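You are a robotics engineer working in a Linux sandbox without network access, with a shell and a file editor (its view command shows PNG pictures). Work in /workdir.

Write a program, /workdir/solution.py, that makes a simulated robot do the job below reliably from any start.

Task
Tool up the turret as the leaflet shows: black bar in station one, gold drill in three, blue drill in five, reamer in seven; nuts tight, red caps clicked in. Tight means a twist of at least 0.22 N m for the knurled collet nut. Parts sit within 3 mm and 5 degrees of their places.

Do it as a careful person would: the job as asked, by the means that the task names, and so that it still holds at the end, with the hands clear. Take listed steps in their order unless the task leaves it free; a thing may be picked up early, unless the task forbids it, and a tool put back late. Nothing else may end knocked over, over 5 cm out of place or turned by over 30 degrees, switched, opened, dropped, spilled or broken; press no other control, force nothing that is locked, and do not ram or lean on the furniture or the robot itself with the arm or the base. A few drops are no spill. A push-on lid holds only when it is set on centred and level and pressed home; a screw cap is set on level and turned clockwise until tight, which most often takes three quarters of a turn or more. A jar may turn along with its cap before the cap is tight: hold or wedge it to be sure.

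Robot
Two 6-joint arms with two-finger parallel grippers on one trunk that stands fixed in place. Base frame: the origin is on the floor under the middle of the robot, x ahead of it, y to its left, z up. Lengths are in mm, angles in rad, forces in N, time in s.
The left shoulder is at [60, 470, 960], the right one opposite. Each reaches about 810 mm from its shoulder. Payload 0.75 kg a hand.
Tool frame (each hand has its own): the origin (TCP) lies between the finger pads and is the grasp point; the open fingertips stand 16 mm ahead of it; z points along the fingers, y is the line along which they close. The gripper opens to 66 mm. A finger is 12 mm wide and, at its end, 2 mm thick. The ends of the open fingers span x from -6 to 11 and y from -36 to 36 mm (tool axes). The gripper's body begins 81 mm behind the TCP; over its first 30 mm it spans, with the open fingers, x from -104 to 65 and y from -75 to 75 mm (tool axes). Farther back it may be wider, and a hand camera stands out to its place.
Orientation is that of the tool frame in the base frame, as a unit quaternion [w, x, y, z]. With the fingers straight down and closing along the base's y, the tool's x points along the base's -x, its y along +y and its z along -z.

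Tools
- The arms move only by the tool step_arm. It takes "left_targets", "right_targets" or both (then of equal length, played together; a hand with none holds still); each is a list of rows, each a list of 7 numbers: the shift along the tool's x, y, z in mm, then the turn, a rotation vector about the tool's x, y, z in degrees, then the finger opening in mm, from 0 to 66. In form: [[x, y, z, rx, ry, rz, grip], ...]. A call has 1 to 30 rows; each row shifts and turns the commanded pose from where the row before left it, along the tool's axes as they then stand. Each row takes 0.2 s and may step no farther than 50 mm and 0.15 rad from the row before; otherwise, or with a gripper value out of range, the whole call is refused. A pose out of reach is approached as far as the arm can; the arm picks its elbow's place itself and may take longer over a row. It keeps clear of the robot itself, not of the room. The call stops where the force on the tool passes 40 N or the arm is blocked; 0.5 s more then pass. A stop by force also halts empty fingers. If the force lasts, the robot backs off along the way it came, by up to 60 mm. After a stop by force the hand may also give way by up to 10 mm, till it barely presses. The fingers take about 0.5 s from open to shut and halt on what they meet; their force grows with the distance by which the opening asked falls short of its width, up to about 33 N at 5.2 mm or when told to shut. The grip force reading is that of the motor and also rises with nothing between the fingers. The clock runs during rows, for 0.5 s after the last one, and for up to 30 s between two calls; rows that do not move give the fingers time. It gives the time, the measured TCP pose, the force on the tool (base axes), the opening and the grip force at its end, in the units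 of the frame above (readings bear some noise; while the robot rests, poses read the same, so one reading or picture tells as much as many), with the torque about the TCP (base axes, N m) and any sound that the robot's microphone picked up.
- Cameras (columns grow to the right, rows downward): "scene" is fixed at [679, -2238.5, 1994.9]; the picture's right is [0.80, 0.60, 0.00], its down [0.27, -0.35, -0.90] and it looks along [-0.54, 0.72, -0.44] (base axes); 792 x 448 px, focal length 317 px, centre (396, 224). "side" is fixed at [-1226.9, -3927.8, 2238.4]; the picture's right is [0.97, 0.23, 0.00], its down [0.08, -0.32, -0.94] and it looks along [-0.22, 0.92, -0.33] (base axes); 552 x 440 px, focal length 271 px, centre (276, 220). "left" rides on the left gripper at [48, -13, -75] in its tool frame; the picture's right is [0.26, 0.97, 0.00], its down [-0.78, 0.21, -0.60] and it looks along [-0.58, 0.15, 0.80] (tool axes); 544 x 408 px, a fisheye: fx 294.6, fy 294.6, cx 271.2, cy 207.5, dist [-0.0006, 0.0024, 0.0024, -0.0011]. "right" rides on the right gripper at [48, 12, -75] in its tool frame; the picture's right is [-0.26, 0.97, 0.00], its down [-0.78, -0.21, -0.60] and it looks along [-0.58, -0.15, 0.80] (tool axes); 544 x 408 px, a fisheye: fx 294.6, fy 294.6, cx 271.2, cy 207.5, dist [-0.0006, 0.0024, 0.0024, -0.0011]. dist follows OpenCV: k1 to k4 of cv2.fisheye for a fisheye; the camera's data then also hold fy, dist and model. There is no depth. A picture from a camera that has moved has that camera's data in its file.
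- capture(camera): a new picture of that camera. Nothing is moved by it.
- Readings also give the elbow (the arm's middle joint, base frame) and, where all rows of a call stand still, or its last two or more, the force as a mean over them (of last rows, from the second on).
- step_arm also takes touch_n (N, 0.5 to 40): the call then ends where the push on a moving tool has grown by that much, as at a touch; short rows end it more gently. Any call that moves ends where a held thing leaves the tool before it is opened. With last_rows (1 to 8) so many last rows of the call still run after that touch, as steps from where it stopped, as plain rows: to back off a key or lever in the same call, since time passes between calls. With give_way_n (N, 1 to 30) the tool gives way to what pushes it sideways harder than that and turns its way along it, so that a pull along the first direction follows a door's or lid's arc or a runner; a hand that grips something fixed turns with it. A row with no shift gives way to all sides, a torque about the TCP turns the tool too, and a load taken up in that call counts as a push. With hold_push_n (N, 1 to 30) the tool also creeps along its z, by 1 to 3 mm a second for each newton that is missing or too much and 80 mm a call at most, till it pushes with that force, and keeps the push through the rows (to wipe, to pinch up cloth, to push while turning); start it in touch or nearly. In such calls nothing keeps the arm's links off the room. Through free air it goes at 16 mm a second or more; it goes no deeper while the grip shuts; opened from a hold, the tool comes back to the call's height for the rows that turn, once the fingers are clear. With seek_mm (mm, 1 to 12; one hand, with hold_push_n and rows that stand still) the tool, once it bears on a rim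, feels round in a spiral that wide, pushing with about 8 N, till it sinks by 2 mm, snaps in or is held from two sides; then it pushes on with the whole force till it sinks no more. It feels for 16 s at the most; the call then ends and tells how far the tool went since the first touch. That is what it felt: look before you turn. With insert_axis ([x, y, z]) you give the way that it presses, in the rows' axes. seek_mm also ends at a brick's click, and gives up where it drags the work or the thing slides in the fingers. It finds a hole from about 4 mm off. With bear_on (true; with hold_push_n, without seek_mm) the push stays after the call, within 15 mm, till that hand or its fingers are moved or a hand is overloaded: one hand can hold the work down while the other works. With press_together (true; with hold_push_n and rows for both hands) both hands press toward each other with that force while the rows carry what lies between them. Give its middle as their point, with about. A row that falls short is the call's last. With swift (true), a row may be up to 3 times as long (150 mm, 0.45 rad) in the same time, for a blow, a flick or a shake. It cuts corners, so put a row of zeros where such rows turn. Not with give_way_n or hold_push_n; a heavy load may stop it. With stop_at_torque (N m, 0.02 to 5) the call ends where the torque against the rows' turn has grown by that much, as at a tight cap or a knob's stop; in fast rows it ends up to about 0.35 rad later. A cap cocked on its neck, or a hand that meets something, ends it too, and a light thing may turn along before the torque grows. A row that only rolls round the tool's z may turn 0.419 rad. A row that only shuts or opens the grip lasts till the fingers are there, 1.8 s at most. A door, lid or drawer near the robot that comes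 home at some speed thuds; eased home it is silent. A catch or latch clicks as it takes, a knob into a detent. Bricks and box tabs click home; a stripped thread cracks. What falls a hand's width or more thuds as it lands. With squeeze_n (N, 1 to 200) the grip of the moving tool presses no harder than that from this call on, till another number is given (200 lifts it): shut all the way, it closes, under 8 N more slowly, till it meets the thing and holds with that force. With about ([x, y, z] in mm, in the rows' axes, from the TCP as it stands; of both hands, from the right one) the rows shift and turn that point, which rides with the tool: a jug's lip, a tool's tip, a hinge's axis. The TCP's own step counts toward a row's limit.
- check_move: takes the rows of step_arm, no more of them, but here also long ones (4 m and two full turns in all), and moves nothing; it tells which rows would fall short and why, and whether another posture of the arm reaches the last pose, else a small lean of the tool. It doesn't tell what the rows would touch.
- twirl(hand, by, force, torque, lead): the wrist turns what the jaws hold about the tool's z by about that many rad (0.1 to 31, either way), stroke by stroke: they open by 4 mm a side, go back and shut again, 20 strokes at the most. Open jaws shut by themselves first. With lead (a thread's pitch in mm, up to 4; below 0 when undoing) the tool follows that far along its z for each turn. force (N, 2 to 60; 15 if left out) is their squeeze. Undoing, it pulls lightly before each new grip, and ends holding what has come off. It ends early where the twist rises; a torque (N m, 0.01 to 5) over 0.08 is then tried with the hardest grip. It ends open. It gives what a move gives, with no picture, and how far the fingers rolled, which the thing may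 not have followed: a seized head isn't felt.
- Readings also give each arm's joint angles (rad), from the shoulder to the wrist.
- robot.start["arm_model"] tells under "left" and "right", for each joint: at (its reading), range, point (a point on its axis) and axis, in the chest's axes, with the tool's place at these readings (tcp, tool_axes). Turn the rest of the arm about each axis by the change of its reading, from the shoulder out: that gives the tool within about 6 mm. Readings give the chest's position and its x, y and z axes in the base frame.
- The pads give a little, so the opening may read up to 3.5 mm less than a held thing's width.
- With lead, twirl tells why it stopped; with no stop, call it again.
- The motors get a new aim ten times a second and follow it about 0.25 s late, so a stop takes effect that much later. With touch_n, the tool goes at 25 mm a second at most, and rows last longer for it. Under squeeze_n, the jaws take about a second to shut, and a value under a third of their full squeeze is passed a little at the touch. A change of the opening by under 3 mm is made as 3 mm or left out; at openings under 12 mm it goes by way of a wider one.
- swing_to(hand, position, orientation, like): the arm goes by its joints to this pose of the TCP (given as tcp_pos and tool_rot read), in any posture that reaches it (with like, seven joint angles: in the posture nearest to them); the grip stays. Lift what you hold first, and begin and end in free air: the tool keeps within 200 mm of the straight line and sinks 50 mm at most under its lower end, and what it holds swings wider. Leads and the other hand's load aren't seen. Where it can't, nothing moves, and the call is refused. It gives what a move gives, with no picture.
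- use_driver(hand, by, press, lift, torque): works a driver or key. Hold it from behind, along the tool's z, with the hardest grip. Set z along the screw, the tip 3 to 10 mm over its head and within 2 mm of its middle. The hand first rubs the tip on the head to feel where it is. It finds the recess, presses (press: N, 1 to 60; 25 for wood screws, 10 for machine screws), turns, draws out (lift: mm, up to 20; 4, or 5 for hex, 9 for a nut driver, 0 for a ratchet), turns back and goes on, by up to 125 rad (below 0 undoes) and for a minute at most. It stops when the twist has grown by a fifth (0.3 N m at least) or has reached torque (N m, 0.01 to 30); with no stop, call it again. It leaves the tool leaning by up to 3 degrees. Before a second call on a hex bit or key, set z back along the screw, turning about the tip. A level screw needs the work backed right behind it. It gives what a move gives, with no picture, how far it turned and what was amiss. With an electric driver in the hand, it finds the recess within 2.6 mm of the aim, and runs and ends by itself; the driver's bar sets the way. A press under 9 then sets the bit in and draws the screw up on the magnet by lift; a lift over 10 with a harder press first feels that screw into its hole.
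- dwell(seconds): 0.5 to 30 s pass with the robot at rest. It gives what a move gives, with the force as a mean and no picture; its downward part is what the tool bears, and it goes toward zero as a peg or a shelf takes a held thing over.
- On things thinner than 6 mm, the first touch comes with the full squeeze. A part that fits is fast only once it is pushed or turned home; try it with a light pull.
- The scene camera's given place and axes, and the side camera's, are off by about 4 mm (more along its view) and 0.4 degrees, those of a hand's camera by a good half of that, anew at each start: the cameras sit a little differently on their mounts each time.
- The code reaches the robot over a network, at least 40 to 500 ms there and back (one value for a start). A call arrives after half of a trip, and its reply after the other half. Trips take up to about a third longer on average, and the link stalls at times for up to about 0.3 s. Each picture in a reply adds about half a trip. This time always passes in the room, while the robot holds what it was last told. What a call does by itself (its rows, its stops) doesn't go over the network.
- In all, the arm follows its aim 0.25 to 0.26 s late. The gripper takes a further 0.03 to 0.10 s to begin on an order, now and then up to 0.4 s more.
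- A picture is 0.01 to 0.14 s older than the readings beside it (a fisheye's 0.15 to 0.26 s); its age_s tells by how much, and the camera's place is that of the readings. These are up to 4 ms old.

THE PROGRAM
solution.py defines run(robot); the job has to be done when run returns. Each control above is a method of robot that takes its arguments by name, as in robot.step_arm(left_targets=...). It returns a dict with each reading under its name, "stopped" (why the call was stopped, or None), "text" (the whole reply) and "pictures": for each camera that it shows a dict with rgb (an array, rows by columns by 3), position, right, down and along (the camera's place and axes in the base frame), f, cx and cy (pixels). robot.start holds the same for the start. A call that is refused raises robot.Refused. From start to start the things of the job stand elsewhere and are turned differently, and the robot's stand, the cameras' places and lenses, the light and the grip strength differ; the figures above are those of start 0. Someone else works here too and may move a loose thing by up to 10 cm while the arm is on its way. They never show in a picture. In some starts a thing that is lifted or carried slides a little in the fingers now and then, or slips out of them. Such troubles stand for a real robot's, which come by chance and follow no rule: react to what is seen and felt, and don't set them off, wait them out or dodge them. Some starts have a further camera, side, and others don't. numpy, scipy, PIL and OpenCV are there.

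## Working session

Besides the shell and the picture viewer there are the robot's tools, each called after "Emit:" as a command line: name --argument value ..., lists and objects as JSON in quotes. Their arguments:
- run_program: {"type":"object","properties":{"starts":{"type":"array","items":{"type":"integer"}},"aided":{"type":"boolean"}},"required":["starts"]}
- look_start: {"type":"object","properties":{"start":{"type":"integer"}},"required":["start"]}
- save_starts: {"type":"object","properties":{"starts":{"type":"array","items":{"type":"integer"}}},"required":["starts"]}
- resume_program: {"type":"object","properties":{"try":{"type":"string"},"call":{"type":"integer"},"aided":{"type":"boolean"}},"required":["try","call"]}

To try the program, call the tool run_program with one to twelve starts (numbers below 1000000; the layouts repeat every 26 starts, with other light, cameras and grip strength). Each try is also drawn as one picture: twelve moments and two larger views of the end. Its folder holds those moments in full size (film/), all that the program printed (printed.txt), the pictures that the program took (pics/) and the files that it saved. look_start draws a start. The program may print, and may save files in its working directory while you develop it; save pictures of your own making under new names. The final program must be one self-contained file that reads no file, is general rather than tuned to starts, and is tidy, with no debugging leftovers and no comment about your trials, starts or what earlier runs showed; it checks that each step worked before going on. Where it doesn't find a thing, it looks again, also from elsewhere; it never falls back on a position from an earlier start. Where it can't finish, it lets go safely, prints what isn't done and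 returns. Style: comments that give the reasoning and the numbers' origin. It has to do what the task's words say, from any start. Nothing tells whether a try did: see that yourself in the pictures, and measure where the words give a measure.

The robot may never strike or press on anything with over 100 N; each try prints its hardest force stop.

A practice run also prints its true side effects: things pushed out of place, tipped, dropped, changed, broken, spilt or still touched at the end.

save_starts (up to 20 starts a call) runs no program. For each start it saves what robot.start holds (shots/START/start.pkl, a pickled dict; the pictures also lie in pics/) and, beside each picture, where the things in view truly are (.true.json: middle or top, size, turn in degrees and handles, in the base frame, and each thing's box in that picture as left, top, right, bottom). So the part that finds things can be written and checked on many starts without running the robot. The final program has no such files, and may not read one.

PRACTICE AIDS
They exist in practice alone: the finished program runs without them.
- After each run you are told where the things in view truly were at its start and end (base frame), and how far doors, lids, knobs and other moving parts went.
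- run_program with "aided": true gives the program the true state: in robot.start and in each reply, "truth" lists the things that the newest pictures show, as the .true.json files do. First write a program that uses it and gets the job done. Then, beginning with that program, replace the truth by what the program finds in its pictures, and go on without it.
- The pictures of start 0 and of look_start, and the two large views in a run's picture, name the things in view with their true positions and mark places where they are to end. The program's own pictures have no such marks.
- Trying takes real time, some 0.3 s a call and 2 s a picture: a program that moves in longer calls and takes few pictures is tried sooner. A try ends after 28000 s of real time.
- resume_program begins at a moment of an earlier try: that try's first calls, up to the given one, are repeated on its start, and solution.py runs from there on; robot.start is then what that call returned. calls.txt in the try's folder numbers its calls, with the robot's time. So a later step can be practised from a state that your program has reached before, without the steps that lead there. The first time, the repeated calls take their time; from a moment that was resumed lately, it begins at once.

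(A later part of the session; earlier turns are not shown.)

```bash
cd /workdir; cat src/h_eyes.py; cat exjam.py; cat res.sh; cat xlog.py
```

```text
# ------------------------------------------------------------------------------------ looking
TABLE_HEIGHT = 740.0  # only to begin the search with; the pictures then give the true one
STANDING = np.diag(spread([2.5, 2.5, 0.3], 0.1) ** 2)
SEATED = np.diag(spread([0.8, 0.8, 0.4], 1.0) ** 2)
PRESENT = 0.33  # the least merit of a part that is looked for in one place only
PARKED = np.array([0.0, -0.55, 2.0, 0.0, 1.6, 0.0])


class Scout:
    """Takes pictures, and keeps the calibration and the list of parts up to date."""

    def __init__(self, rig):
        self.rig, self.calibration = rig, rig.calibration
        self.kit, self.parts = list(KIT), []
        self.leaflet = Pose([190.0, 0, 0])  # until it is found: the hands keep high till then
        self.wood = {hand: None for hand in HANDS}
        self.calibrated = False
        self.looked_into = []  # the places from which a part has seemed to be gone

    @property
    def bench(self):
        return self.calibration.bench

    def solids(self, without=()):
        if not self.calibration.sightings:
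            return []
        return room_solids(self.bench, self.leaflet) + [
            rod for part in self.parts if part.pose and part not in without for rod in part.solids()]

    def travel(self, hand, goal, rest=0, without=()):
        self.rig.travel(hand, goal, self.solids(without), rest)

    def park(self, hand):
        if np.abs(self.rig.arms[hand].q - PARKED).max() > 0.1:
            self.travel(hand, PARKED)

    def fit_mount(self, view):
        """Finds from the fingers how the camera sits on the hand."""
        mount, edges = MOUNTS[view.hand], finger_edges(view.opening)
        view.mask_fingers(mount)
        doubt = np.diag(spread([2, 2, 3], 0.25) ** 2)
        fits = [fit_camera(view, mount, doubt, edges, (10, 6, 3, 2), mount.shifted(shift), masked=False)
                for shift in (np.zeros(3), *(2.5 * np.eye(3)), *(-2.5 * np.eye(3)))]
        mount, (information, _), agrees, _ = max(fits, key=lambda fit: fit[2])
        if agrees > 0.6:
            self.calibration.add_mount(view.hand, mount, information)

    def camera_from_turret(self, view):
        """A first pose for a camera that may be some degrees off, from the ring of stations."""
        calibration = self.calibration
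        known = bool(calibration.sightings)
        found = find_turret(view, TURRET_TOP + (self.bench.p[2] if known else TABLE_HEIGHT))
        if found is None:
            return None
        pixels, numbers, middle = found
        if not known:
            calibration.put_bench(middle - UP * TURRET_TOP)
        expected, doubt = calibration.predict(view.hand, view.q)
        points, prior, camera = self.bench(np.array([station(n) for n in numbers])), np.linalg.inv(doubt), expected
        for _ in range(8):
            seen = view.project(points, camera)
            J = np.stack([(view.project(points, camera.nudged(1e-4 * e)) - seen).ravel() / 1e-4 for e in np.eye(6)], 1)
            pull = J.T @ (pixels - seen).ravel() + prior @ camera.step_to(expected)
            camera = camera.nudged(np.linalg.solve(J.T @ J + prior, pull))
        return camera

    def look(self, hand):
        """Takes a picture and works out where the camera truly was."""
        calibration, view = self.calibration, self.rig.picture(hand)
        count = sum(sighting[0] == hand for sighting in calibration.sightings)
        if count < 3:
            self.fit_mount(view)
        mount = calibration.mounts[hand]
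        view.mask_fingers(mount)
        view.place(calibration.predict(hand, view.q)[0], mount)
        start = self.camera_from_turret(view) if count < 3 else view.camera
        if start is None:
            return view
        view.place(start, mount)
        expected, doubt = calibration.predict(hand, view.q)
        load = self.rig.arms[hand].load
        held = load.solids(view.tool @ load.grasp) if load else []
        view.blockers = [Balls("other arm", self.rig.balls(OTHER[hand]))]
        parts = [rod for part in self.parts if part.pose for rod in part.solids()]
        edges = visible_fixture_edges(view, self.bench, parts + held + view.blockers)
        if len(edges) >= 40:
            camera, evidence, agrees, _ = fit_camera(view, expected, doubt, edges,
                                                     (8, 6, 4, 3, 2) if count < 6 else (5, 3, 2), start)
            if agrees > 0.45:
                calibration.add(hand, view.q, camera, *evidence)
                view.place(camera, mount)
                view.anchored = True
        view.backdrop = Backdrop(view, self.bench, room_solids(self.bench, self.leaflet) + held, self.wood[hand])
        self.wood[hand] = view.backdrop.wood
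        return view

    def for_arm(self, view, pose):
        """A pose seen in a view, as the arm's readings would have it: what they are still off by drops out."""
        return self.calibration.tool(view.hand, view.q) @ view.tool.inv() @ pose

    def viewpoint(self, hand, target, distance, towards, lean):
        """The posture from which the target is seen clear of the fingers, if the arm has one."""
        mount, R = self.calibration.mounts[hand], aimed(towards, lean)
        sight = R @ mount.R @ unit([0.0, -0.27, 1.0])  # above the fingertips in the picture
        q = self.calibration.joints(hand, Pose(target - distance * sight - R @ mount.p, R))
        return q if usable(hand, q) else None

    def look_at(self, hand, target, distance, swing=0.0, leans=range(8, 70, 8)):
        """A picture of the target with the first of the leans that the arm can manage; None if there is none."""
        towards, solids = heading(target - SHOULDER[hand]) + MIRROR[hand] * swing, self.solids()
        for lean in leans:
            q = self.viewpoint(hand, target, distance, towards, lean * DEG)
            if q is not None and strain(q) < 3 and clearance(self.rig.balls(hand, q), solids) > 25:
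                self.travel(hand, q, rest=1)
                return self.look(hand)
        return None

    def find_bench(self):
        """Looks for the turret from high up, then calibrates each arm on it from all round."""
        for hand in HANDS:
            self.park(hand)
        for hand in HANDS:
            for x, y in ((480, 0), (480, -200), (400, 150), (620, -100)):
                guess = self.bench.p if self.calibration.sightings else np.array([x, MIRROR[hand] * y, TABLE_HEIGHT])
                view = self.look_at(hand, guess + UP * TURRET_TOP, 370, y / 1000, (12, 20, 28, 36))
                if view and view.anchored:
                    break
            else:
                raise Trouble("the turret was not found")
            for distance, swing, lean in ((330, -45, 15), (310, 40, 15), (300, 0, 45), (280, -70, 10), (280, 20, 0)):
                for share in (1.0, 0.5):
                    if self.look_at(hand, self.bench(UP * TURRET_TOP), distance, share * swing * DEG, range(lean, 50, 8)):
                        break
            self.park(hand)
        self.calibrated = True

    def survey(self, distance, swing):
        """Pictures of the whole table top, each place in three or more."""
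        views = []
        for hand in HANDS:
            self.park(OTHER[hand])
            for row, y in enumerate((460, 280, 100)):
                for x in (-130, 30, 190)[::(-1) ** row]:
                    target = self.bench([x, -MIRROR[hand] * y, 0])
                    views.append(self.look_at(hand, target, distance, swing))
        return [view for view in views if view]

    def round_turret(self):
        """Pictures of the turret from all the sides that the arms can see it from."""
        views = []
        for hand in HANDS:
            self.park(OTHER[hand])
            for swing in (-0.7, 0.0, 0.7):
                views.append(self.look_at(hand, self.bench(UP * 110), 290, swing, (40, 32, 24, 48, 16)))
        return [view for view in views if view]

    def find_leaflet(self, views):
        for view in views:
            view.backdrop = Backdrop(view, self.bench, fixture_solids(self.bench), self.wood[view.hand])
        self.leaflet = leaflet_place(views, self.bench)

    def find_loose(self, views, slots):
        """Finds the parts that are missing from the list; slots are the poses that tools may stand in."""
        for view in views:
            view.backdrop = Backdrop(view, self.bench, self.solids(), self.wood[view.hand])
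        for fit in find_tools([kind for kind in self.missing() if kind in TOOLS], slots, views, self.solids()):
            self.parts.append(Part(fit.kind, fit.pose))
        for fit in find_parts(self.missing(), views, self.bench, self.solids()):
            fit = Fit(fit.kind, *self.at_rest(fit.kind, fit.pose), fit.views, fit.solids, (3, 2))
            self.parts.append(Part(fit.kind, fit.pose))

    def missing(self):
        kinds = list(self.kit)
        for part in self.parts:
            kinds.remove(part.kind)
        return kinds

    def at_rest(self, kind, pose):
        """The pose and doubt to begin a loose part's fit with: if it is close to a level surface, it rests on it."""
        axis, middle, doubt = pose.R[:, 2], pose(UP * kind.length / 2), np.diag(spread([2, 2, 1], 3) ** 2)
        on_end = abs(axis[2]) > math.cos(7 * DEG)
        low = middle - UP * kind.length / 2 if on_end else kind.lowest(pose)
        gap = low[2] - self.bench.p[2] - float(level_under(low[None], self.bench)[0])
        if abs(gap) > (2.5 if on_end else 6):
            return pose, doubt
        if on_end:
            return kind.resting(UP * np.sign(axis[2]), low - UP * gap), STANDING
        rise = np.r_[UP, cross(low - middle, UP)]  # of the lowest point, for each shift and turn
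        return pose.shifted(-UP * gap), np.linalg.inv(np.linalg.inv(doubt) + np.outer(rise, rise) / 0.3 ** 2)

    def refit(self, part, views, doubt):
        """Fits a part where it is believed to be."""
        return Fit(part.kind, part.pose, doubt, views, self.solids([part]), (7, 4, 3, 2))

    def confirm(self, part, views):
        """Makes sure that a loose part is where it was, and sharpens its pose."""
        fit = Fit(part.kind, *self.at_rest(part.kind, part.pose), views, self.solids([part]), (7, 4, 3, 2))
        if fit.merit < PRESENT:
            raise Trouble(f"the {part.kind.name} is not where it was")
        part.pose = fit.pose

    def check_unmoved(self, view):
        """Someone else may have moved a part: where it stood, the view then shows the bare bench."""
        for part in self.parts:
            if part.step or not part.pose or any(norm(part.middle - spot) < 10 for spot in self.looked_into):
                continue
            core = part.pose(part.kind.core)
            bare = sample(view.backdrop.evidence, view.project(core) / 2, cv2.INTER_NEAREST) < 0
            if bare.mean() > 0.7 and (bare & ~hidden(self.solids([part]), view.camera.p, core)).mean() > 0.7:
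                # Steel on a steel rack looks bare too, but there its colour is still right.
                fit = self.refit(part, [view], STANDING)
                if fit.agrees < PRESENT and fit.coloured < 0.3:
                    self.looked_into.append(part.middle)
                    raise Trouble(f"a {part.kind.name} has been moved")
OUT=[]
def note(self,start):
    P=self.rig.tool(self.hand);A=about_z(heading(start.p-SHOULDER[self.hand]));d=(P.p-start.p)@A;F=self.arm.force@A
    OUT.append('%.0f,%.0f,%.0f(%.0f,%.0f)r%.1f'%(d[0],d[1],d[2],F[0],F[2],norm(turn_of(P.R@start.R.T))/DEG));return d[2]
def rise_v(self,height):
    rig,hand,arm=self.rig,self.hand,self.arm;start=rig.tool(hand);mode=MODE[0]
    if mode[0]=='give':
        for k in range(mode[4]):
            R=forward(hand,arm.q).R
            r=rig.read(rig.robot.step_arm(**{hand+'_targets':[arm.row(R.T@UP*mode[2])]*mode[3]},give_way_n=mode[1]))
            z=note(self,start)
            if k==0: log('TEXT',r['text'][:300].replace('\n',' | '))
            if r['stopped']: arm.aim=None;raise Trouble('stop')
            if z>40: break
        else: raise Trouble('no rise')
        arm.way=np.zeros(6);arm.aim=None
        rig.glide(hand,start.shifted(UP*height))
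    if mode[0]=='lead':
        # weight first, then aim-based
        q=arm.q.copy();z=0;extra=mode[1]
        for k in range(14):
            z0=z;goal=rig.calibration.joints(hand,start.shifted(UP*(max(z,0)+mode[2])))+extra*giving(hand,q,self.hold.pad)
            rig.follow(hand,[goal],pressing=True);z=note(self,start)
            if z>40: break
            if z-z0<2: extra+=5
        else: raise Trouble('no rise')
        arm.aim=None;rig.glide(hand,start.shifted(UP*height))
MODE=[None]
def run(robot):
    R=Spy(robot);job=Job(R);load_state(job,STATE_PATH);rig=job.rig;sc=job.scout
    step=next(s for s in job.steps if s.ready and not s.done);part=job.candidates(step)[0];home=Pose(part.pose.p)
    hand=HAND;sc.park(OTHER[hand]);old=Carry.rise
    try:
      for lean,h,mode in HOLDS:
        MODE[0]=mode;OUT.clear()
        hold=Hold(hand,lean*DEG,h);part.pose=home;site=job.source(part);site.mouth=Mouth(home.p+UP*SHANK);ap=hold.suits(part.kind) and best_approach(rig,hold,site)
        if not ap: log('no',lean,h);continue
        c=job.carry=Carry(sc,part,hold);Carry.rise=rise_v
        try: c.take(site,ap);r='ok'
        except Trouble as t: r=str(t)[:30]
        Carry.rise=old
        log('JT',lean,h,mode,r,' '.join(OUT))
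        if r=='ok': c.put(site,ap)
        elif c.arm.load:
            c.arm.aim=None
            for _ in range(4):
                if c.arm.force[2]<-12: rig.follow(hand,[c.arm.q-8*giving(hand,c.arm.q,hold.pad)])
            c.lower(home.p[2]);let_go(rig,hand,ap.opening)
    except Trouble as t: print('TROUBLE',t)
    finally: save_views()
#!/bin/bash
# res.sh run state nsteps
printf "\nSTATE_PATH='/workdir/runs/$1/state_$2.pkl';N_STEPS=$3\n" > /workdir/resarg.py
cd /workdir; python3 build.py state.py xlog.py resarg.py ${4:-exres.py}; grep "^STATE $2 " runs/$1/log.txt


import pickle,time,resource
resource.setrlimit(resource.RLIMIT_DATA,(1_200_000_000,)*2)
np.set_printoptions(precision=1,suppress=True,linewidth=200)
LOGF=open('log.txt','w')
ROBOT=[None]
def log(*a): print(*a,file=LOGF,flush=True)
class Spy:
    def __init__(s,robot): s._r=robot; s.start=robot.start; s.Refused=robot.Refused; s.n=0; s.last=robot.start; s.truth=[]; s.O=None; ROBOT[0]=s; s.moves=[]
    def __getattr__(s,name):
        def f(**k):
            r=getattr(s._r,name)(**k); s.n+=1; s.last=r
            if name=='capture': s.truth=r.get('truth') or []
            if r.get('stopped') or r.get('heard'): log('      !!',s.n,r.get('stopped'),r.get('heard'))
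            if s.O is None:
                d=[t for t in s.truth if t['name']=='twist drill']
                if d: d=d[0]['centre'];s.O=np.array([round((d[0]-60)/5)*5,round((d[1]+192.5)/10)*10,740.])
            return r
        return f
SAVED=[];SERVO=[]
def wrap_method(cls,name):
    def deco(fn):
        old=getattr(cls,name)
        setattr(cls,name,lambda self,*a,**k: fn(old,self,*a,**k))
    return deco
@wrap_method(Scout,'look')
def _(old,self,hand):
    v=old(self,hand);B=self.bench.inv();R=ROBOT[0];load=self.rig.arms[hand].load
    pic=dict(R.last['pictures'][hand]);pic['jpg']=cv2.imencode('.jpg',pic.pop('rgb'),[cv2.IMWRITE_JPEG_QUALITY,96])[1]
    SAVED.append(dict(hand=hand,pic=pic,q=v.q,opening=v.opening,anchored=v.anchored,camera=P2(B@v.camera),
        mount=P2(self.calibration.mounts[hand]),bench=P2(self.bench),call=R.n,truth=R.truth,O=R.O,
        parts=[(p.kind.name,P2(B@p.pose)) for p in self.parts if p.pose],held=(load.kind.name,P2(load.grasp)) if load else None,
        other=B(v.blockers[0].points) if v.blockers else None,otherr=v.blockers[0].radii if v.blockers else None))
    v.index=len(SAVED)-1
    return v
def save_views(): pickle.dump(SAVED,open('views.pkl','wb'));pickle.dump(SERVO,open('servo.pkl','wb'))
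KN={'boring holder':BORING_HOLDER,'collet holder':COLLET_HOLDER,'reducing sleeve':SLEEVE,'spring collet':COLLET,'knurled collet nut':NUT,'blanking cap':CAP,'twist drill':GOLD_DRILL,'boring bar':BLACK_BAR,'reamer':REAMER,'short spot drill':BLUE_DRILL}
KINDS={k.name:k for k in KN.values()}
def vs_truth(sc,kind,pose):
    R=ROBOT[0]
    c=[t for t in R.truth if KN.get(t['name']) is kind]
    if not c or R.O is None: return ''
    p=sc.bench.inv()(pose(UP*kind.length/2))+R.O
    t=min(c,key=lambda t:norm(t['centre']-p));return 'T%s t%d/%d y%d'%(np.array(t['centre'])-p,t['tilt'],angle_between(pose.R[:,2],UP)/DEG+.5,t['yaw'])
@wrap_method(Rig,'follow')
def _(old,self,hand,path,*a,**k):
    arm=self.arms[hand];q0,aim,way=arm.q.copy(),arm.aim,arm.way.copy()
    try: old(self,hand,path,*a,**k)
    finally: SERVO.append(dict(hand=hand,q0=q0,aim=aim,way0=way,way=arm.way.copy(),goal=path[-1],n=len(path),q=arm.q.copy(),k=k,call=ROBOT[0].n,F=arm.force,M=arm.moment,load=arm.load and arm.load.kind.name))
@wrap_method(Scout,'confirm')
def _(old,self,part,views):
    p0=part.pose;f=Fit(part.kind,*self.at_rest(part.kind,part.pose),views,self.solids([part]),(7,4,3,2))
    log('  confirm v',[v.index for v in views],[int(v.anchored) for v in views],'a%.2f c%.2f'%(f.agrees,f.coloured),'d',f.pose.p-p0.p,vs_truth(self,part.kind,f.pose))
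    old(self,part,views)
@wrap_method(Carry,'take')
def _(old,self,site,ap):
    log('TAKE',self.kind.name,self.hand,'lean %.0f h%.0f spin %.0f open %.0f cost %.1f'%(self.hold.lean/DEG,self.hold.height,ap.spin/DEG,ap.opening,ap.cost),self.scout.bench.inv()(site.pose.p),'lift',site.lift,'call',ROBOT[0].n,'t',self.rig.reply['time'])
    old(self,site,ap)
@wrap_method(Carry,'bring_over')
def _(old,self,site,ap):
    log(' PUT',self.scout.bench.inv()(site.pose.p),'spin %.0f cost %.1f'%(ap.spin/DEG,ap.cost),'lift',site.lift,'w',self.arm.opening,'call',ROBOT[0].n)
    old(self,site,ap)
@wrap_method(Carry,'look')
def _(old,self,*a):
    g=self.part.grasp;f=old(self,*a);g2=self.part.grasp;v=self.view
    log('  look%s v%d%s'%('@' if a else '',v.index,'' if v.anchored else '(free)'),'a%.2f n%d'%(f.agrees,f.count),'dfoot',v.tool.R@(g2.p-g.p),'dax %.1f'%(angle_between(g.R[:,2],g2.R[:,2])/DEG),'corr',self.scout.for_arm(v,v.tool).p-v.tool.p,
        *(['off',(v.tool@g2).p-self.site.mouth.point] if a else []),vs_truth(self.scout,self.kind,v.tool@g2))
    SAVED[-1]['held']=(self.kind.name,P2(g2))
    return f
@wrap_method(Carry,'find_mouth')
def _(old,self,m,pt):
    p=old(self,m,pt)
    if m and m.part: log('  mouth',p-pt,'a%.2f'%self.scout.refit(m.part,[self.view],SEATED).agrees,vs_truth(self.scout,m.part.kind,m.part.pose.shifted(p-pt)))
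    return p
TRACE=[None]
@wrap_method(Rig,'shift')
def _(old,self,hand,move):
    old(self,hand,move)
    if TRACE[0]: TRACE[0]()
def traced(name,ref):
    @wrap_method(Carry,name)
    def _(old,self,*a):
        out=[]
        def f():
            m=self.foot()-ref(self,*a);out.append('%.1f,%.1f,%.1f(%.0f)'%(*m,self.arm.lead[2]))
        f();TRACE[0]=f;r=None
        try: r=old(self,*a)
        finally: TRACE[0]=None;log('   '+name,r,' '.join(out),'F',self.arm.force,'lead',self.arm.lead,'call',ROBOT[0].n)
        return r
traced('feel_down',lambda s,p,*a:p);traced('lower',lambda s,l:np.r_[(s.site.pose.p if s.site else s.foot())[:2],l]);traced('click_in',lambda s:s.site.pose.p)
@wrap_method(Job,'fit_at')
def _(old,self,step,views,*a):
    f=old(self,step,views,*a)
    if len(views)==1 or f.merit>.4: log(' AT',step,'v',[v.index for v in views],'a%.2f c%.2f n%d'%(f.agrees,f.coloured,f.count),self.scout.bench.inv()(f.pose.p)-station(step.number)*[1,1,0],'home',step.is_home(self.scout.bench,f.pose),vs_truth(self.scout,step.kind,f.pose),'t',self.rig.reply['time'])
    return f
@wrap_method(Job,'review')
def _(old,self,step,views):
    if step.part and step.ready:
        near=views_of(step.part.middle,views,self.scout.solids([step.part]));f=near and self.scout.refit(step.part,near,SEATED)
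        if f: REV.append('%s%d %.2f/%d'%(step.kind.name[:3],step.number,f.merit,f.count))
    old(self,step,views)
    if step is self.steps[-1]: log('REVIEW',' '.join(REV));REV.clear()
REV=[]
@wrap_method(Job,'take_stock')
def _(old,self):
    old(self);log('STOCK missing',[k.name for k in self.scout.missing()],'odd',[(p.kind.name,self.scout.bench.inv()(p.middle).round(),round(angle_between(p.pose.R[:,2],UP)/DEG)) for p in self.loose if angle_between(p.pose.R[:,2],UP)>3*DEG],'call',ROBOT[0].n)
@wrap_method(Job,'set_aside')
def _(old,self,part,*a):
    log('ASIDE',part.kind.name);r=old(self,part,*a);log('ASIDE',r);return r
_print=print
def print(*a,**k):
    if 'file' in k: return _print(*a,**k)
    _print(*a,**k);log('PRINT',*a,'call',ROBOT[0].n)
@wrap_method(Spanner,'arrive')
def _(old,self):
    log('SPANNER',self.hand,self.part.kind.name,'lean %.0f spin %.0f'%(self.hold.lean/DEG,self.spin/DEG),'call',ROBOT[0].n);old(self)
    log('   ',vs_truth(self.scout,self.part.kind,self.part.pose),'w',self.rig.arms[self.hand].opening)
SP={}
@wrap_method(Spanner,'swing')
def _(old,self,a,b,*r,**k):
    old(self,a,b,*r,**k);SP[self.hand]=self;arm=self.rig.arms[self.hand]
    if arm.grip==0:
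        o=self.rig.arms[OTHER[self.hand]];tw=(o.moment+cross((self.rig.tool(o.hand).p-self.part.pose.p)/1000,o.force))[2]
        log('   swing %.0f>%.0f'%(a/DEG,b/DEG),'got %.1f'%(wrap(heading(self.rig.tool(self.hand).R[:,1])-heading(self.tool(b).R[:,1]))/DEG),self.rig.tool(self.hand)(self.hold.pad)-self.tool(b)(self.hold.pad),'F',arm.force,'tw %.2f'%self.twist(),*(['other %.2f'%tw,o.force] if o.grip==0 else []))
def dump_state(job,tag):
    R=ROBOT[0];pickle.dump(dict(get_state(job),O=R.O),open(f'state_{tag}.pkl','wb'));log('STATE',tag,'call',R.n,'t',job.rig.reply['time'])
def load_state(job,path):
    st=pickle.load(open(path,'rb'));set_state(job,st);ROBOT[0].O=st['O']
COUNT=[0]
@wrap_method(Job,'do')
def _(old,self,step):
    dump_state(self,str(COUNT[0]));COUNT[0]+=1;log('DO',step,step.number,'f',step.failures);old(self,step)
@wrap_method(Carry,'drag')
def _(old,self,other,end):
    B=self.scout.bench.inv();log('DRAG',other.kind.name,B(other.pose.p),B(end),'call',ROBOT[0].n);old(self,other,end);log('DRAGGED',B(other.pose.p))
```

```bash
cd /workdir; sed -n 55,85p src/k_job.py; ls runs | tail -8; grep -h "^JT" runs/04[234]*/log.txt | cut -c1-330
```

```text
    def send_to(self, number):
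        self.number, self.part.step, self.part = number, None, None


def leaflet_steps():
    """The steps in the leaflet's order. The depths are those of the parts' shanks and bores."""
    caps = [Step(CAP, number, 14.5) for number in (2, 4, 6, 8)]
    holders = [Step(COLLET_HOLDER, number, SHANK) for number in (7, 3)]
    collets = [Step(COLLET, holder.number, 25.0, holder) for holder in holders]
    tools = [Step(kind, collet.number, 38.0, collet) for kind, collet in zip((REAMER, GOLD_DRILL), collets)]
    nuts = [Step(NUT, holder.number, 3.0, holder, tool) for holder, tool in zip(holders, tools)]
    borers = [Step(BORING_HOLDER, number, SHANK) for number in (5, 1)]
    sleeves = [Step(SLEEVE, borer.number, 29.0, borer) for borer in borers]
    bars = [Step(kind, sleeve.number, 39.0, sleeve) for kind, sleeve in zip((BLUE_DRILL, BLACK_BAR), sleeves)]
    return caps + holders + collets + tools + nuts + borers + sleeves + bars


MOST_FAILURES = 7
AWKWARD, AWKWARD_FOR_TWO = 7.0, 27.0  # costs above these mean a stretched arm or little room


class Job:
    def __init__(self, robot):
        self.rig = Rig(robot)
        self.scout = Scout(self.rig)
        self.steps = leaflet_steps()
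        self.carry = None
        self.lost = 0  # parts that a thorough search has not brought to light
        self.stocktakings = 0

    @property
041_start115
041_start116
041_start118
041_start119
041_start120
042_start107
043_start107
044_start107
JT 30 80 spin 320 q4 0.6 give the left arm was stopped in row 1 (left hand): the force on  0 F0 
JT 30 80 spin 320 q4 0.6 rock the left arm was stopped in row 2 (left hand): the force on  0 F0 
JT 30 80 spin 320 q4 0.6 plain the left arm was stopped in row 1 (left hand): the force on  0 F0 
JT 30 80 spin 320 q4 0.6 rock the left arm was stopped in row 2 (left hand): the force on  0 F0 
JT 30 80 spin 320 q4 0.6 give the left arm was stopped in row 1 (left hand): the force on  0 F0 
JT 30 80 spin 320 q4 0.7 rock ok 7 F16 0(-1.2) 1(-0.7) 3(1.4) 7(-2.3) 19(-4.1) 25(-1.4) 28(-0.4)
JT 20 80 spin 310 q4 0.9 give the fingers did not close on the chuck with the reamer 0 F0 
JT 20 80 spin 310 q4 0.9 rock the fingers did not close on the chuck with the reamer 0 F0 
JT 20 80 spin 310 q4 0.9 plain the fingers did not close on the chuck with the reamer 0 F0 
JT 20 80 spin 310 q4 0.9 rock the fingers did not close on the chuck with the reamer 0 F0 
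JT 20 80 spin 310 q4 0.9 give the fingers did not close on the chuck with the reamer 0 F0 
JT 20 80 spin 310 q4 0.9 rock the fingers did not close on the chuck with the reamer 0 F0 
JT 40 80 spin 290 q4 0.7 give the fingers did not close on the chuck with the reamer 0 F0 
JT 40 80 spin 290 q4 0.7 rock the fingers did not close on the chuck with the reamer 0 F0 
JT 40 80 spin 290 q4 0.7 plain the fingers did not close on the chuck with the reamer 0 F0 
JT 40 80 spin 290 q4 0.7 rock the fingers did not close on the chuck with the reamer 0 F0 
JT 40 80 spin 290 q4 0.7 give the fingers did not close on the chuck with the reamer 0 F0 
JT 40 80 spin 290 q4 0.7 rock the fingers did not close on the chuck with the reamer 0 F0 
JT 50 46 spin 270 q4 0.9 give the fingers did not close on the chuck with the reamer 0 F0 
JT 50 46 spin 270 q4 0.9 rock the fingers did not close on the chuck with the reamer 0 F0 
JT 50 46 spin 270 q4 1.0 plain the fingers did not close on the chuck with the reamer 0 F0 
JT 50 46 spin 270 q4 0.9 rock the fingers did not close on the chuck with the reamer 0 F0 
JT 50 46 spin 270 q4 1.0 give the fingers did not close on the chuck with the reamer 0 F0 
JT 50 46 spin 270 q4 0.9 rock the fingers did not close on the chuck with the reamer 0 F0 
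JT 60 46 spin 270 q4 1.0 give the fingers did not close on the chuck with the reamer 0 F0 
JT 60 46 spin 270 q4 1.0 rock the fingers did not close on the chuck with the reamer 0 F0 
JT 60 46 spin 270 q4 1.0 plain the fingers did not close on the chuck with the reamer 0 F0 
JT 60 46 spin 270 q4 1.0 rock the fingers did not close on the chuck with the reamer 0 F0 
JT 60 46 spin 270 q4 1.0 give the fingers did not close on the chuck with the reamer 0 F0 
JT 60 46 spin 270 q4 1.0 rock the fingers did not close on the chuck with the reamer 0 F0 
JT 40 48 cost 0.6 [ 0.5  0.9  1.1  0.7  0.9 -1.6] the left arm was stopped in row 1 (left hand): the force on  0(-10) 1(-12) 1(-16) 4(-15) 4(-20) 3(-23) 3(-25) 3(-30) 0(-3)
JT 50 48 cost 0.8 [ 0.4  0.9  1.2  1.   1.  -1.8] the left arm was stopped in row 1 (left hand): the force on  0(-9) 0(-13) 1(-16) 3(-17) 3(-20) 3(-24) 4(-27) 4(-30) 2(-3)
JT 60 48 cost 1.0 [ 0.4  0.9  1.3  1.2  1.  -2. ] the left arm was stopped in row 1 (left hand): the force on  0(-12) 1(-13) 6(-11) 15(-19) 14(-24) 12(-2)
JT 70 48 cost 1.7 [ 0.5  0.8  1.7  2.2  0.8 -2.7] the left arm was stopped in row 1 (left hand): the force on  0(-13) 2(-9) 3(-17) 4(-18) 4(-21) 4(-27) 5(-29) 5(-34) 5(1)
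JT 50 46 cost 0.8 [ 0.4  0.9  1.2  1.   1.  -1.8] the left arm was stopped in row 1 (left hand): the force on  0(-12) 2(-14) 4(-14) 5(-18) 6(-20) 6(-25) 3(-2)
JT 60 46 cost 1.0 [ 0.4  0.9  1.3  1.2  1.  -2. ] the left arm was stopped in row 1 (left hand): the force on  1(-7) 1(-9) 3(-12) 3(-18) 3(-21) 4(-28) 2(-2)
JT 50 48 cost 0.8 [ 0.4  0.9  1.2  1.   1.  -1.8] the left arm was stopped in row 1 (left hand): the force on  0(-11) 1(-13) 1(-15) 2(-19) 3(-21) 3(-24) 3(-27) 1(-2)
JT 50 48 cost 0.8 [ 0.4  0.9  1.2  1.   0.9 -1.8] the left arm was stopped in row 1 (left hand): the force on  0(-9) 2(-12) 4(-14) 6(-16) 6(-19) 5(-22) 5(-26) 2(-2)
JT 60 48 cost 1.0 [ 0.4  0.9  1.3  1.2  1.  -2. ] the left arm was stopped in row 1 (left hand): the force on  0(-12) 0(-14) 1(-15) 4(-17) 6(-20) 6(-24) 3(-3)
JT 30 80 ('give', 1, 4, 15, 2) stop -7,0,6(16,-31)r4.2 -6,1,6(-1,-3)r4.0
JT 50 48 ('give', 1, 4, 15, 2) stop 0,0,11(5,-2)r4.3
JT 30 80 ('give', 3, 8, 8, 2) stop -6,0,4(6,0)r3.0
JT 30 80 ('lead', 14, 6) ok -0,0,0(3,-13)r0.2 -0,0,1(7,-15)r0.2 0,-0,5(4,-16)r0.1 0,-0,8(2,-15)r0.3 -0,-0,12(1,-16)r0.3 -1,-0,17(2,-17)r0.4 -1,-0,23(1,-15)r0.4 -0,-0,26(1,-15)r0.3 -1,-0,30(2,-16)r0.5 0,-0,35(2,-15)r0.5 -0,1,41(3,-15)r0.6
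JT 50 48 ('lead', 14, 6) the left arm was stopped in ro 0,-0,2(-3,-13)r0.6 -0,-0,3(2,-15)r0.7 0,-0,3(9,-17)r0.6 0,-0,3(11,-20)r0.6 0,-0,3(15,-21)r0.7 0,-0,4(16,-23)r0.7 0,-0,4(25,-26)r0.7 0,-0,5(13,-25)r0.8 1,-0,6(17,-28)r0.9
JT 30 80 ('lead', 20, 3) the left arm was stopped in ro -0,0,-0(-1,-13)r0.1 0,-0,1(9,-13)r0.1 1,-0,2(2,-17)r0.1 1,-1,3(13,-17)r0.3 2,-1,3(3,-20)r0.4 2,-1,4(10,-22)r0.4
JT 50 48 ('lead', 20, 3) the left arm was stopped in ro -0,-0,0(5,-10)r0.4 0,0,3(12,-16)r0.2 0,0,3(14,-18)r0.3 -0,0,3(14,-20)r0.3 -0,1,5(10,-22)r0.5 0,1,6(6,-22)r0.8 0,1,8(15,-25)r0.9 0,1,8(16,-28)r1.0 0,1,9(19,-30)r1.1
JT 40 80 ('lead', 10, 10) ok -0,-0,1(20,-14)r0.3 -1,-0,3(5,-16)r0.4 -1,0,8(10,-14)r0.3 -1,-0,12(0,-16)r0.2 -1,0,17(1,-16)r0.3 -1,-0,21(0,-16)r0.3 -0,-0,24(0,-16)r0.3 -0,0,31(9,-14)r0.3 -0,1,36(1,-15)r0.4 -0,1,41(1,-16)r0.3
```

```bash
cd /workdir; cat src/d_parts.py | head -135; cat t52.py; cat t53.py; cat t54.py
```

```text
# ---------------------------------------------------------------------------------- the parts
class Kind:
    """A turned part. Its own frame has the origin at the foot and z along the axis.

    sections lists, from the foot up, each one's top, its radius at the bottom and at the top.
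    grips are the heights to hold it at, best first; coloured is the stretch that has its colour.
    """

    def __init__(self, name, colour, sections, bore, grips, coloured=None):
        self.name, self.colour, self.bore, self.grips = name, colour, bore, grips
        tops = [top for top, _, _ in sections]
        self.sections = [(low, *section) for low, section in zip([0.0] + tops, sections)]
        self.length = tops[-1]
        self.coloured = coloured or (0.0, self.length)
        self.radius = max(r for _, _, r in sections)
        self.stands = self.length < 10 * self.radius_at(0)  # what is more slender needs a hole to stand in

    def radius_at(self, z):
        low, top, first, last = next((s for s in self.sections if z <= s[1]), self.sections[-1])
        return first + (last - first) * (z - low) / (top - low)

    def rods(self, pose):
        return [Rod(self.name, pose(UP * low), pose.R[:, 2], top - low, max(first, last))
                for low, top, first, last in self.sections]

    @cached_property
    def balls(self):
        out = []
        for low, top, first, last in self.sections:
            size = min(6.0, (top - low) / 2)
            ring = max(first, last) - size
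            for z in np.linspace(low + size, top - size, math.ceil((top - low) / (1.6 * size))):
                out += [(*(ring * flat(a))[:2], z, size)
                        for a in np.linspace(0, 2 * math.pi, 1 + round(4.5 * ring / size), endpoint=False)]
        return np.array(out)

    @cached_property
    def core(self):
        """Points that lie inside the outline from any side."""
        return np.array([UP * z + 0.55 * self.radius_at(z) * flat(1.7 * k)
                         for k, z in enumerate(np.linspace(self.coloured[0] + 3, self.coloured[1] - 3, 40))])

    def lying_axis(self, towards):
        """The axis of the part as it lies on its side, with its top end towards that heading."""
        slants = np.arange(50, 111) * DEG
        heights = [self.resting(about_y(a)[:, 2], np.zeros(3))(UP * self.balance)[2] for a in slants]
        return about_z(towards) @ about_y(slants[np.argmin(heights)])[:, 2]

    @cached_property
    def balance(self):
        """The height of its centre of mass."""
        return np.average([(low + top) / 2 for low, top, _, _ in self.sections],
                          weights=[(top - low) * (first + last) ** 2 for low, top, first, last in self.sections])

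    def lowest(self, pose):
        """The part's lowest point; on end, the middle of its lower face."""
        axis = pose.R[:, 2]
        down = unit(axis * axis[2] - UP) * (abs(axis[2]) < 0.9999)
        return min((pose.p + z * axis + r * down for low, top, first, last in self.sections
                    for z, r in ((low, first), (top, last))), key=lambda point: point[2])

    def resting(self, axis, place):
        """The pose with this axis that has the middle over the place and the lowest point on its level."""
        pose = Pose(place - axis * self.length / 2, along(axis))
        return pose.shifted(UP * (place[2] - self.lowest(pose)[2]))

    def edges(self, pose, eye, spacing=2.0):
        """The rims and the outline as they show from the eye, in the base frame."""
        eye = pose.inv()(eye)
        found = []
        for i, (low, top, first, last) in enumerate(self.sections):
            below = self.sections[i - 1][3] if i else 0.0
            above = self.sections[i + 1][2:] if i + 1 < len(self.sections) else (0.0, 0.0)
            # A rim shows where the part steps in, or where a chamfer begins.
            for z, r, next_r in ((low, first, below), (top, last, min(above))):
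                if r > next_r + 1:
                    found.append(Edges.circle(UP * z, r, round(2 * math.pi * r / spacing)))
            # Where the line of sight grazes the section, be it a cylinder or a cone.
            grazing = (first + (last - first) * (eye[2] - low) / (top - low)) / (norm(eye[:2]) + 1e-9)
            if abs(grazing) < 0.95 and top - low > 3:
                for side in (-1, 1):
                    out = flat(heading(eye) + side * math.acos(grazing))
                    found.append(Edges.line(first * out + UP * (low + 1), last * out + UP * (top - 1), spacing))
        if self.bore and eye[2] > self.length:
            found.append(Edges.circle(UP * self.length, self.bore, round(2 * math.pi * self.bore / spacing), 1))
        edges = Edges.joined(found)
        body = [Rod(self.name, UP * low, UP, top - low, min(first, last)) for low, top, first, last in self.sections]
        on_bore = edges.side.any(1)
        return edges[on_bore | ~hidden(body, eye, edges.points, -0.15)].moved(pose)


# Measured from close pictures; the diameters also by shutting the fingers on them.
SHANK = 36.5
BORING_HOLDER = Kind("boring holder", "black", [(SHANK, 9.75, 9.75), (70, 22.8, 22.8)], 9.9, [54, 67, 19, 8], (SHANK, 70))
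COLLET_HOLDER = Kind("collet holder", "steel", [(SHANK, 9.75, 9.75), (53.8, 23, 23), (75.5, 15.9, 15.9)], 12.9, [65, 48, 74, 19, 8])
SLEEVE = Kind("reducing sleeve", "brass", [(29, 9.5, 9.5), (39, 15, 15)], 6.2, [38.5, 34, 42])
COLLET = Kind("spring collet", "steel", [(28, 9.3, 12), (36.3, 12, 12), (38, 12, 10.7)], 6.2, [36, 39.5])
NUT = Kind("collet nut", "black", [(25.8, 21, 21)], 8.9, [15, 23])
CAP = Kind("red cap", "red", [(14.5, 9.0, 9.4), (26, 15.2, 15.2), (27.6, 15.2, 13.5)], 0, [25.5, 20.5, 29])
GOLD_DRILL = Kind("gold drill", "brass", [(108.5, 6, 6), (112, 6, 0.5)], 0, [52, 74, 100])
BLACK_BAR = Kind("black bar", "black", [(98, 6, 6)], 0, [52, 70, 85])
REAMER = Kind("reamer", "steel", [(102, 6, 6)], 0, [52, 74, 95])
BLUE_DRILL = Kind("blue drill", "blue", [(74.5, 6, 6), (80, 6, 0.5)], 0, [52, 68])
TOOLS = [GOLD_DRILL, BLACK_BAR, REAMER, BLUE_DRILL]
KIT = 4 * [CAP] + 2 * [COLLET_HOLDER, COLLET, NUT, BORING_HOLDER, SLEEVE] + TOOLS
NUT_FOOT, TOOL_FOOT = 66.5, 50.5  # their heights on a collet holder, with the nut turned down


def chuck_of(tool):
    """A collet holder with its collet, tool and nut, which the nut makes one piece."""
    nut = (NUT_FOOT, NUT_FOOT + NUT.length)
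    sections = [section[1:] for section in COLLET_HOLDER.sections[:2]] + [(nut[0], 15.9, 15.9), (nut[1], NUT.radius, NUT.radius)]
    sections += [(TOOL_FOOT + top, first, last) for _, top, first, last in tool.sections]
    return Kind(f"chuck with the {tool.name}", "black", sections, 0, [NUT_FOOT + 14], nut)


class Part:
    def __init__(self, kind, pose):
        self.kind = kind
        self.pose = pose  # None while it is held or lost
        self.grasp = None  # its pose in the frame of the tool that holds it
        self.step = None  # the step of the job that it has been fitted in

    @property
    def middle(self):
        return self.pose(UP * self.kind.length / 2)

    def solids(self, pose=None):
        return self.kind.rods(pose or self.pose)
from dev import *
S=pickle.load(open(f'runs/{sys.argv[1]}/servo.pkl','rb'));P0=None
for s in S:
    if int(sys.argv[2])<=s['call']<=int(sys.argv[3]):
        h=s['hand'];P=forward(h,s['q']);P0=P0 or P
        print(s['call'],h[0],'q',s['q'],'lag',((s['q']-s['goal'])*1000).round(),'moved',(P.p-P0.p).round(1),'rot',(turn_of(P.R@P0.R.T)/DEG).round(1),'F',s['F'],'M',s['M'])
from dev import *
S=pickle.load(open(f'runs/{sys.argv[1]}/servo.pkl','rb'));P0=None
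for s in S:
    if int(sys.argv[2])<=s['call']<=int(sys.argv[3]):
        h=s['hand'];P=forward(h,s['q']);P0=P0 or P;A=about_z(heading(P0.p-SHOULDER[h]))
        print(s['call'],h[0],'lag',((s['q']-s['goal'])*1000).round(),'moved',((P.p-P0.p)@A).round(1),'rot',(turn_of(P.R@P0.R.T)/DEG@A).round(1),'F',(s['F']@A).round(),'M',(s['M']@A).round(2))
from dev import *
import glob
for run in sys.argv[1:]:
    S=pickle.load(open(f'runs/{run}/servo.pkl','rb'));X=[];Y=[]
    def tau(s): 
        J=jacobian(s['hand'],s['q']);J[:3]/=1000;return J.T@np.r_[s['F'],s['M']]
    for a,b in zip(S,S[1:]):
        if b['call']==a['call']+1 and a['hand']==b['hand'] and b['aim'] is None and np.abs(b['q']-b['q0']).max()<.02 and norm(b['F'])>6:
            X.append(b['goal']-b['q']+b['way']*slack(b['q'])-b['way0']*slack(b['q']));Y.append(tau(a)-tau(b))
    X,Y=np.array(X),np.array(Y);print(run,len(X),'K',[(round((X[:,j]@Y[:,j])/(X[:,j]@X[:,j])),round(np.std(Y[:,j]-X[:,j]*(X[:,j]@Y[:,j])/(X[:,j]@X[:,j])),2)) for j in range(6)])
    # friction: torque reading by way, empty hand, long moves
    for h in HANDS:
        T=np.array([(-tau(s)*np.sign(s['q']-s['q0'])*np.where(np.abs(s['q']-s['q0'])>.02,1,np.nan)) for s in S if not s['load'] and s['hand']==h and s['n']<5 and s['aim'] is None and forward(h,s['q']).p[2]<920])
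        if len(T): print('   ',h,'friction',np.nanmedian(T,0))
```

```bash
cd /workdir; ulimit -v 3000000; python3 t54.py 044_start107 043_start107 041_start118 041_start109 039_start2; sed -n 95,200p src/a_geom.py
```

```text
044_start107 7 K [(34, np.float64(1.45)), (72, np.float64(0.77)), (332, np.float64(1.24)), (-25, np.float64(0.28)), (44, np.float64(2.11)), (13, np.float64(0.05))]
    left friction [-1.42  0.15  3.27 -0.1   2.49  0.06]
043_start107 59 K [(252, np.float64(1.88)), (120, np.float64(1.72)), (290, np.float64(2.44)), (52, np.float64(0.67)), (-37, np.float64(2.1)), (12, np.float64(0.12))]
    left friction [-1.83  1.06  2.62  0.17  2.73  0.12]
041_start118 95 K [(25, np.float64(0.94)), (64, np.float64(1.51)), (231, np.float64(2.23)), (10, np.float64(0.22)), (59, np.float64(2.08)), (11, np.float64(0.09))]
    left friction [ 0.06  0.6   3.06 -0.1   0.11  0.07]
    right friction [ 0.13  0.12  2.99 -0.02  0.13  0.12]
041_start109 82 K [(95, np.float64(1.08)), (61, np.float64(1.97)), (258, np.float64(2.67)), (-5, np.float64(0.29)), (16, np.float64(2.55)), (8, np.float64(0.09))]
    left friction [ 0.02  0.78  2.83 -0.09 -0.1   0.05]
    right friction [ 0.01  0.56  2.9  -0.11  0.15  0.02]
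039_start2 76 K [(-64, np.float64(2.13)), (47, np.float64(1.37)), (240, np.float64(2.8)), (5, np.float64(0.34)), (26, np.float64(3.22)), (11, np.float64(0.1))]
    left friction [ 0.19  0.42  3.13 -0.05  0.76  0.04]
    right friction [ 0.31  0.18  2.98 -0.21 -0.19  0.06]

    def inv(self):
        return Pose(-self.R.T @ self.p, self.R.T)

    def shifted(self, d):
        return Pose(self.p + d, self.R)

    def nudged(self, step):
        """Shifted by step[:3] and turned about its own origin by the rotation vector step[3:]."""
        return Pose(self.p + step[:3], turn(step[3:]) @ self.R)

    def turned(self, R, centre):
        return Pose(centre + R @ (self.p - centre), R @ self.R)

    def step_to(self, other):
        return np.r_[other.p - self.p, turn_of(other.R @ self.R.T)]


def aimed(towards, lean):
    """Tool axes with the fingers down, leaning so that they point towards that heading.

    The fingers close level. With a lean above 0 the camera is under the hand.
    """
    return about_z(towards) @ about_y(-lean) @ np.diag([-1.0, 1.0, -1.0])


# -------------------------------------------------------------------------------- kinematics
# The links of robot.start["arm_model"], folded back to zero joint angles: a shoulder, an offset
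# elbow and a wrist whose three axes meet. The arms are mirror images, hence the sign.
UPPER_ARM = np.array([59.6, 0.0, 300.0])
FOREARM, WRIST_TO_TCP = 300.0, 199.7
MIRROR = {"left": -1, "right": 1}
SHOULDER = {"left": np.array([60.0, 470.0, 960.0]), "right": np.array([60.0, -470.0, 960.0])}
REAL_JOINTS = [0, 1, 3, 4, 5, 6]  # the third of the seven readings is no joint
# Plans keep within the joints' ranges less a reserve, which is for the corrections on the way. The
# elbow and the wrist also keep from going straight, where a small move needs a large one of a joint.
JOINT_LOW = np.array([-1.9, -1.7, 0.38, -2.9, 0.20, -2.97])
JOINT_HIGH = np.array([1.9, 1.18, 2.95, 2.9, 2.14, 2.97])
JOINT_RESERVE = np.array([0.07, 0.07, 0.15, 0.07, 0.07, 0.07])


def links(hand, q):
    """The tool's pose, the joints' places (shoulder, elbow, wrist) and their six axes."""
    s = MIRROR[hand]
    R1 = about_z(s * q[0])
    R2 = R1 @ about_y(q[1])
    R3 = R2 @ about_y(q[2])
    R4 = R3 @ about_z(s * q[3])
    R6 = R4 @ about_y(q[4]) @ about_z(s * q[5])
    elbow = SHOULDER[hand] + R2 @ UPPER_ARM
    wrist = elbow + R3[:, 2] * FOREARM
    axes = np.array([s * UP, R1[:, 1], R1[:, 1], s * R3[:, 2], R4[:, 1], s * R6[:, 2]])
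    return Pose(wrist + R6[:, 2] * WRIST_TO_TCP, R6), np.array([SHOULDER[hand], elbow, wrist]), axes


def forward(hand, q):
    return links(hand, q)[0]


def jacobian(hand, q, point=None):
    """Shift of the point (the TCP if none is given) and turn of the tool for each joint."""
    tool, places, axes = links(hand, q)
    lever = (tool.p if point is None else point) - places[[0, 0, 1, 2, 2, 2]]
    return np.hstack([cross(axes, lever), axes]).T


def inverse(hand, pose):
    """The joint angles for a tool pose, elbow up and wrist bent down; None if it is too far."""
    s = MIRROR[hand]
    w = pose.p - pose.R[:, 2] * WRIST_TO_TCP - SHOULDER[hand]
    upper, offset = norm(UPPER_ARM), math.atan2(UPPER_ARM[0], UPPER_ARM[2])
    c = (w @ w - upper ** 2 - FOREARM ** 2) / (2 * upper * FOREARM)
    if abs(c) > 1:
        return None
    bend = math.acos(c)
    swing = heading(w)
    lift = (math.atan2(math.hypot(w[0], w[1]), w[2]) - offset
            - math.atan2(FOREARM * math.sin(bend), upper + FOREARM * c))
    M = (about_z(swing) @ about_y(lift + bend + offset)).T @ pose.R
    return np.array([s * swing, lift, bend + offset, s * math.atan2(M[1, 2], M[0, 2]),
                     math.acos(max(-1.0, min(1.0, M[2, 2]))), s * math.atan2(M[2, 1], -M[2, 0])])


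def joint_room(q):
    """How far the nearest joint is from the end of its usable range; below 0 outside it."""
    return -1.0 if q is None else float(min((q - JOINT_LOW).min(), (JOINT_HIGH - q).min()))


def beyond_reserve(q):
    return q is None or bool(((q < JOINT_LOW - JOINT_RESERVE) | (q > JOINT_HIGH + JOINT_RESERVE)).any())


# ------------------------------------------------------------------------------------ solids
class Prism:
    """An upright convex prism; corners go counter-clockwise in the frame of the pose."""

    def __init__(self, name, pose, corners, low, high):
        self.name, self.pose, self.low, self.high = name, pose, low, high
        self.corners = np.asarray(corners, float)
        sides = np.roll(self.corners, -1, 0) - self.corners
        out = np.c_[sides[:, 1], -sides[:, 0], np.zeros(len(sides))]
        out /= np.linalg.norm(out, axis=1)[:, None]
        self.normals = np.vstack([out, UP, -UP]) @ pose.R.T
        self.offsets = np.r_[(out[:, :2] * self.corners).sum(1), high, -low] + self.normals @ pose.p
        middle = self.corners.mean(0)
        self.centre = pose([*middle, (low + high) / 2])
```

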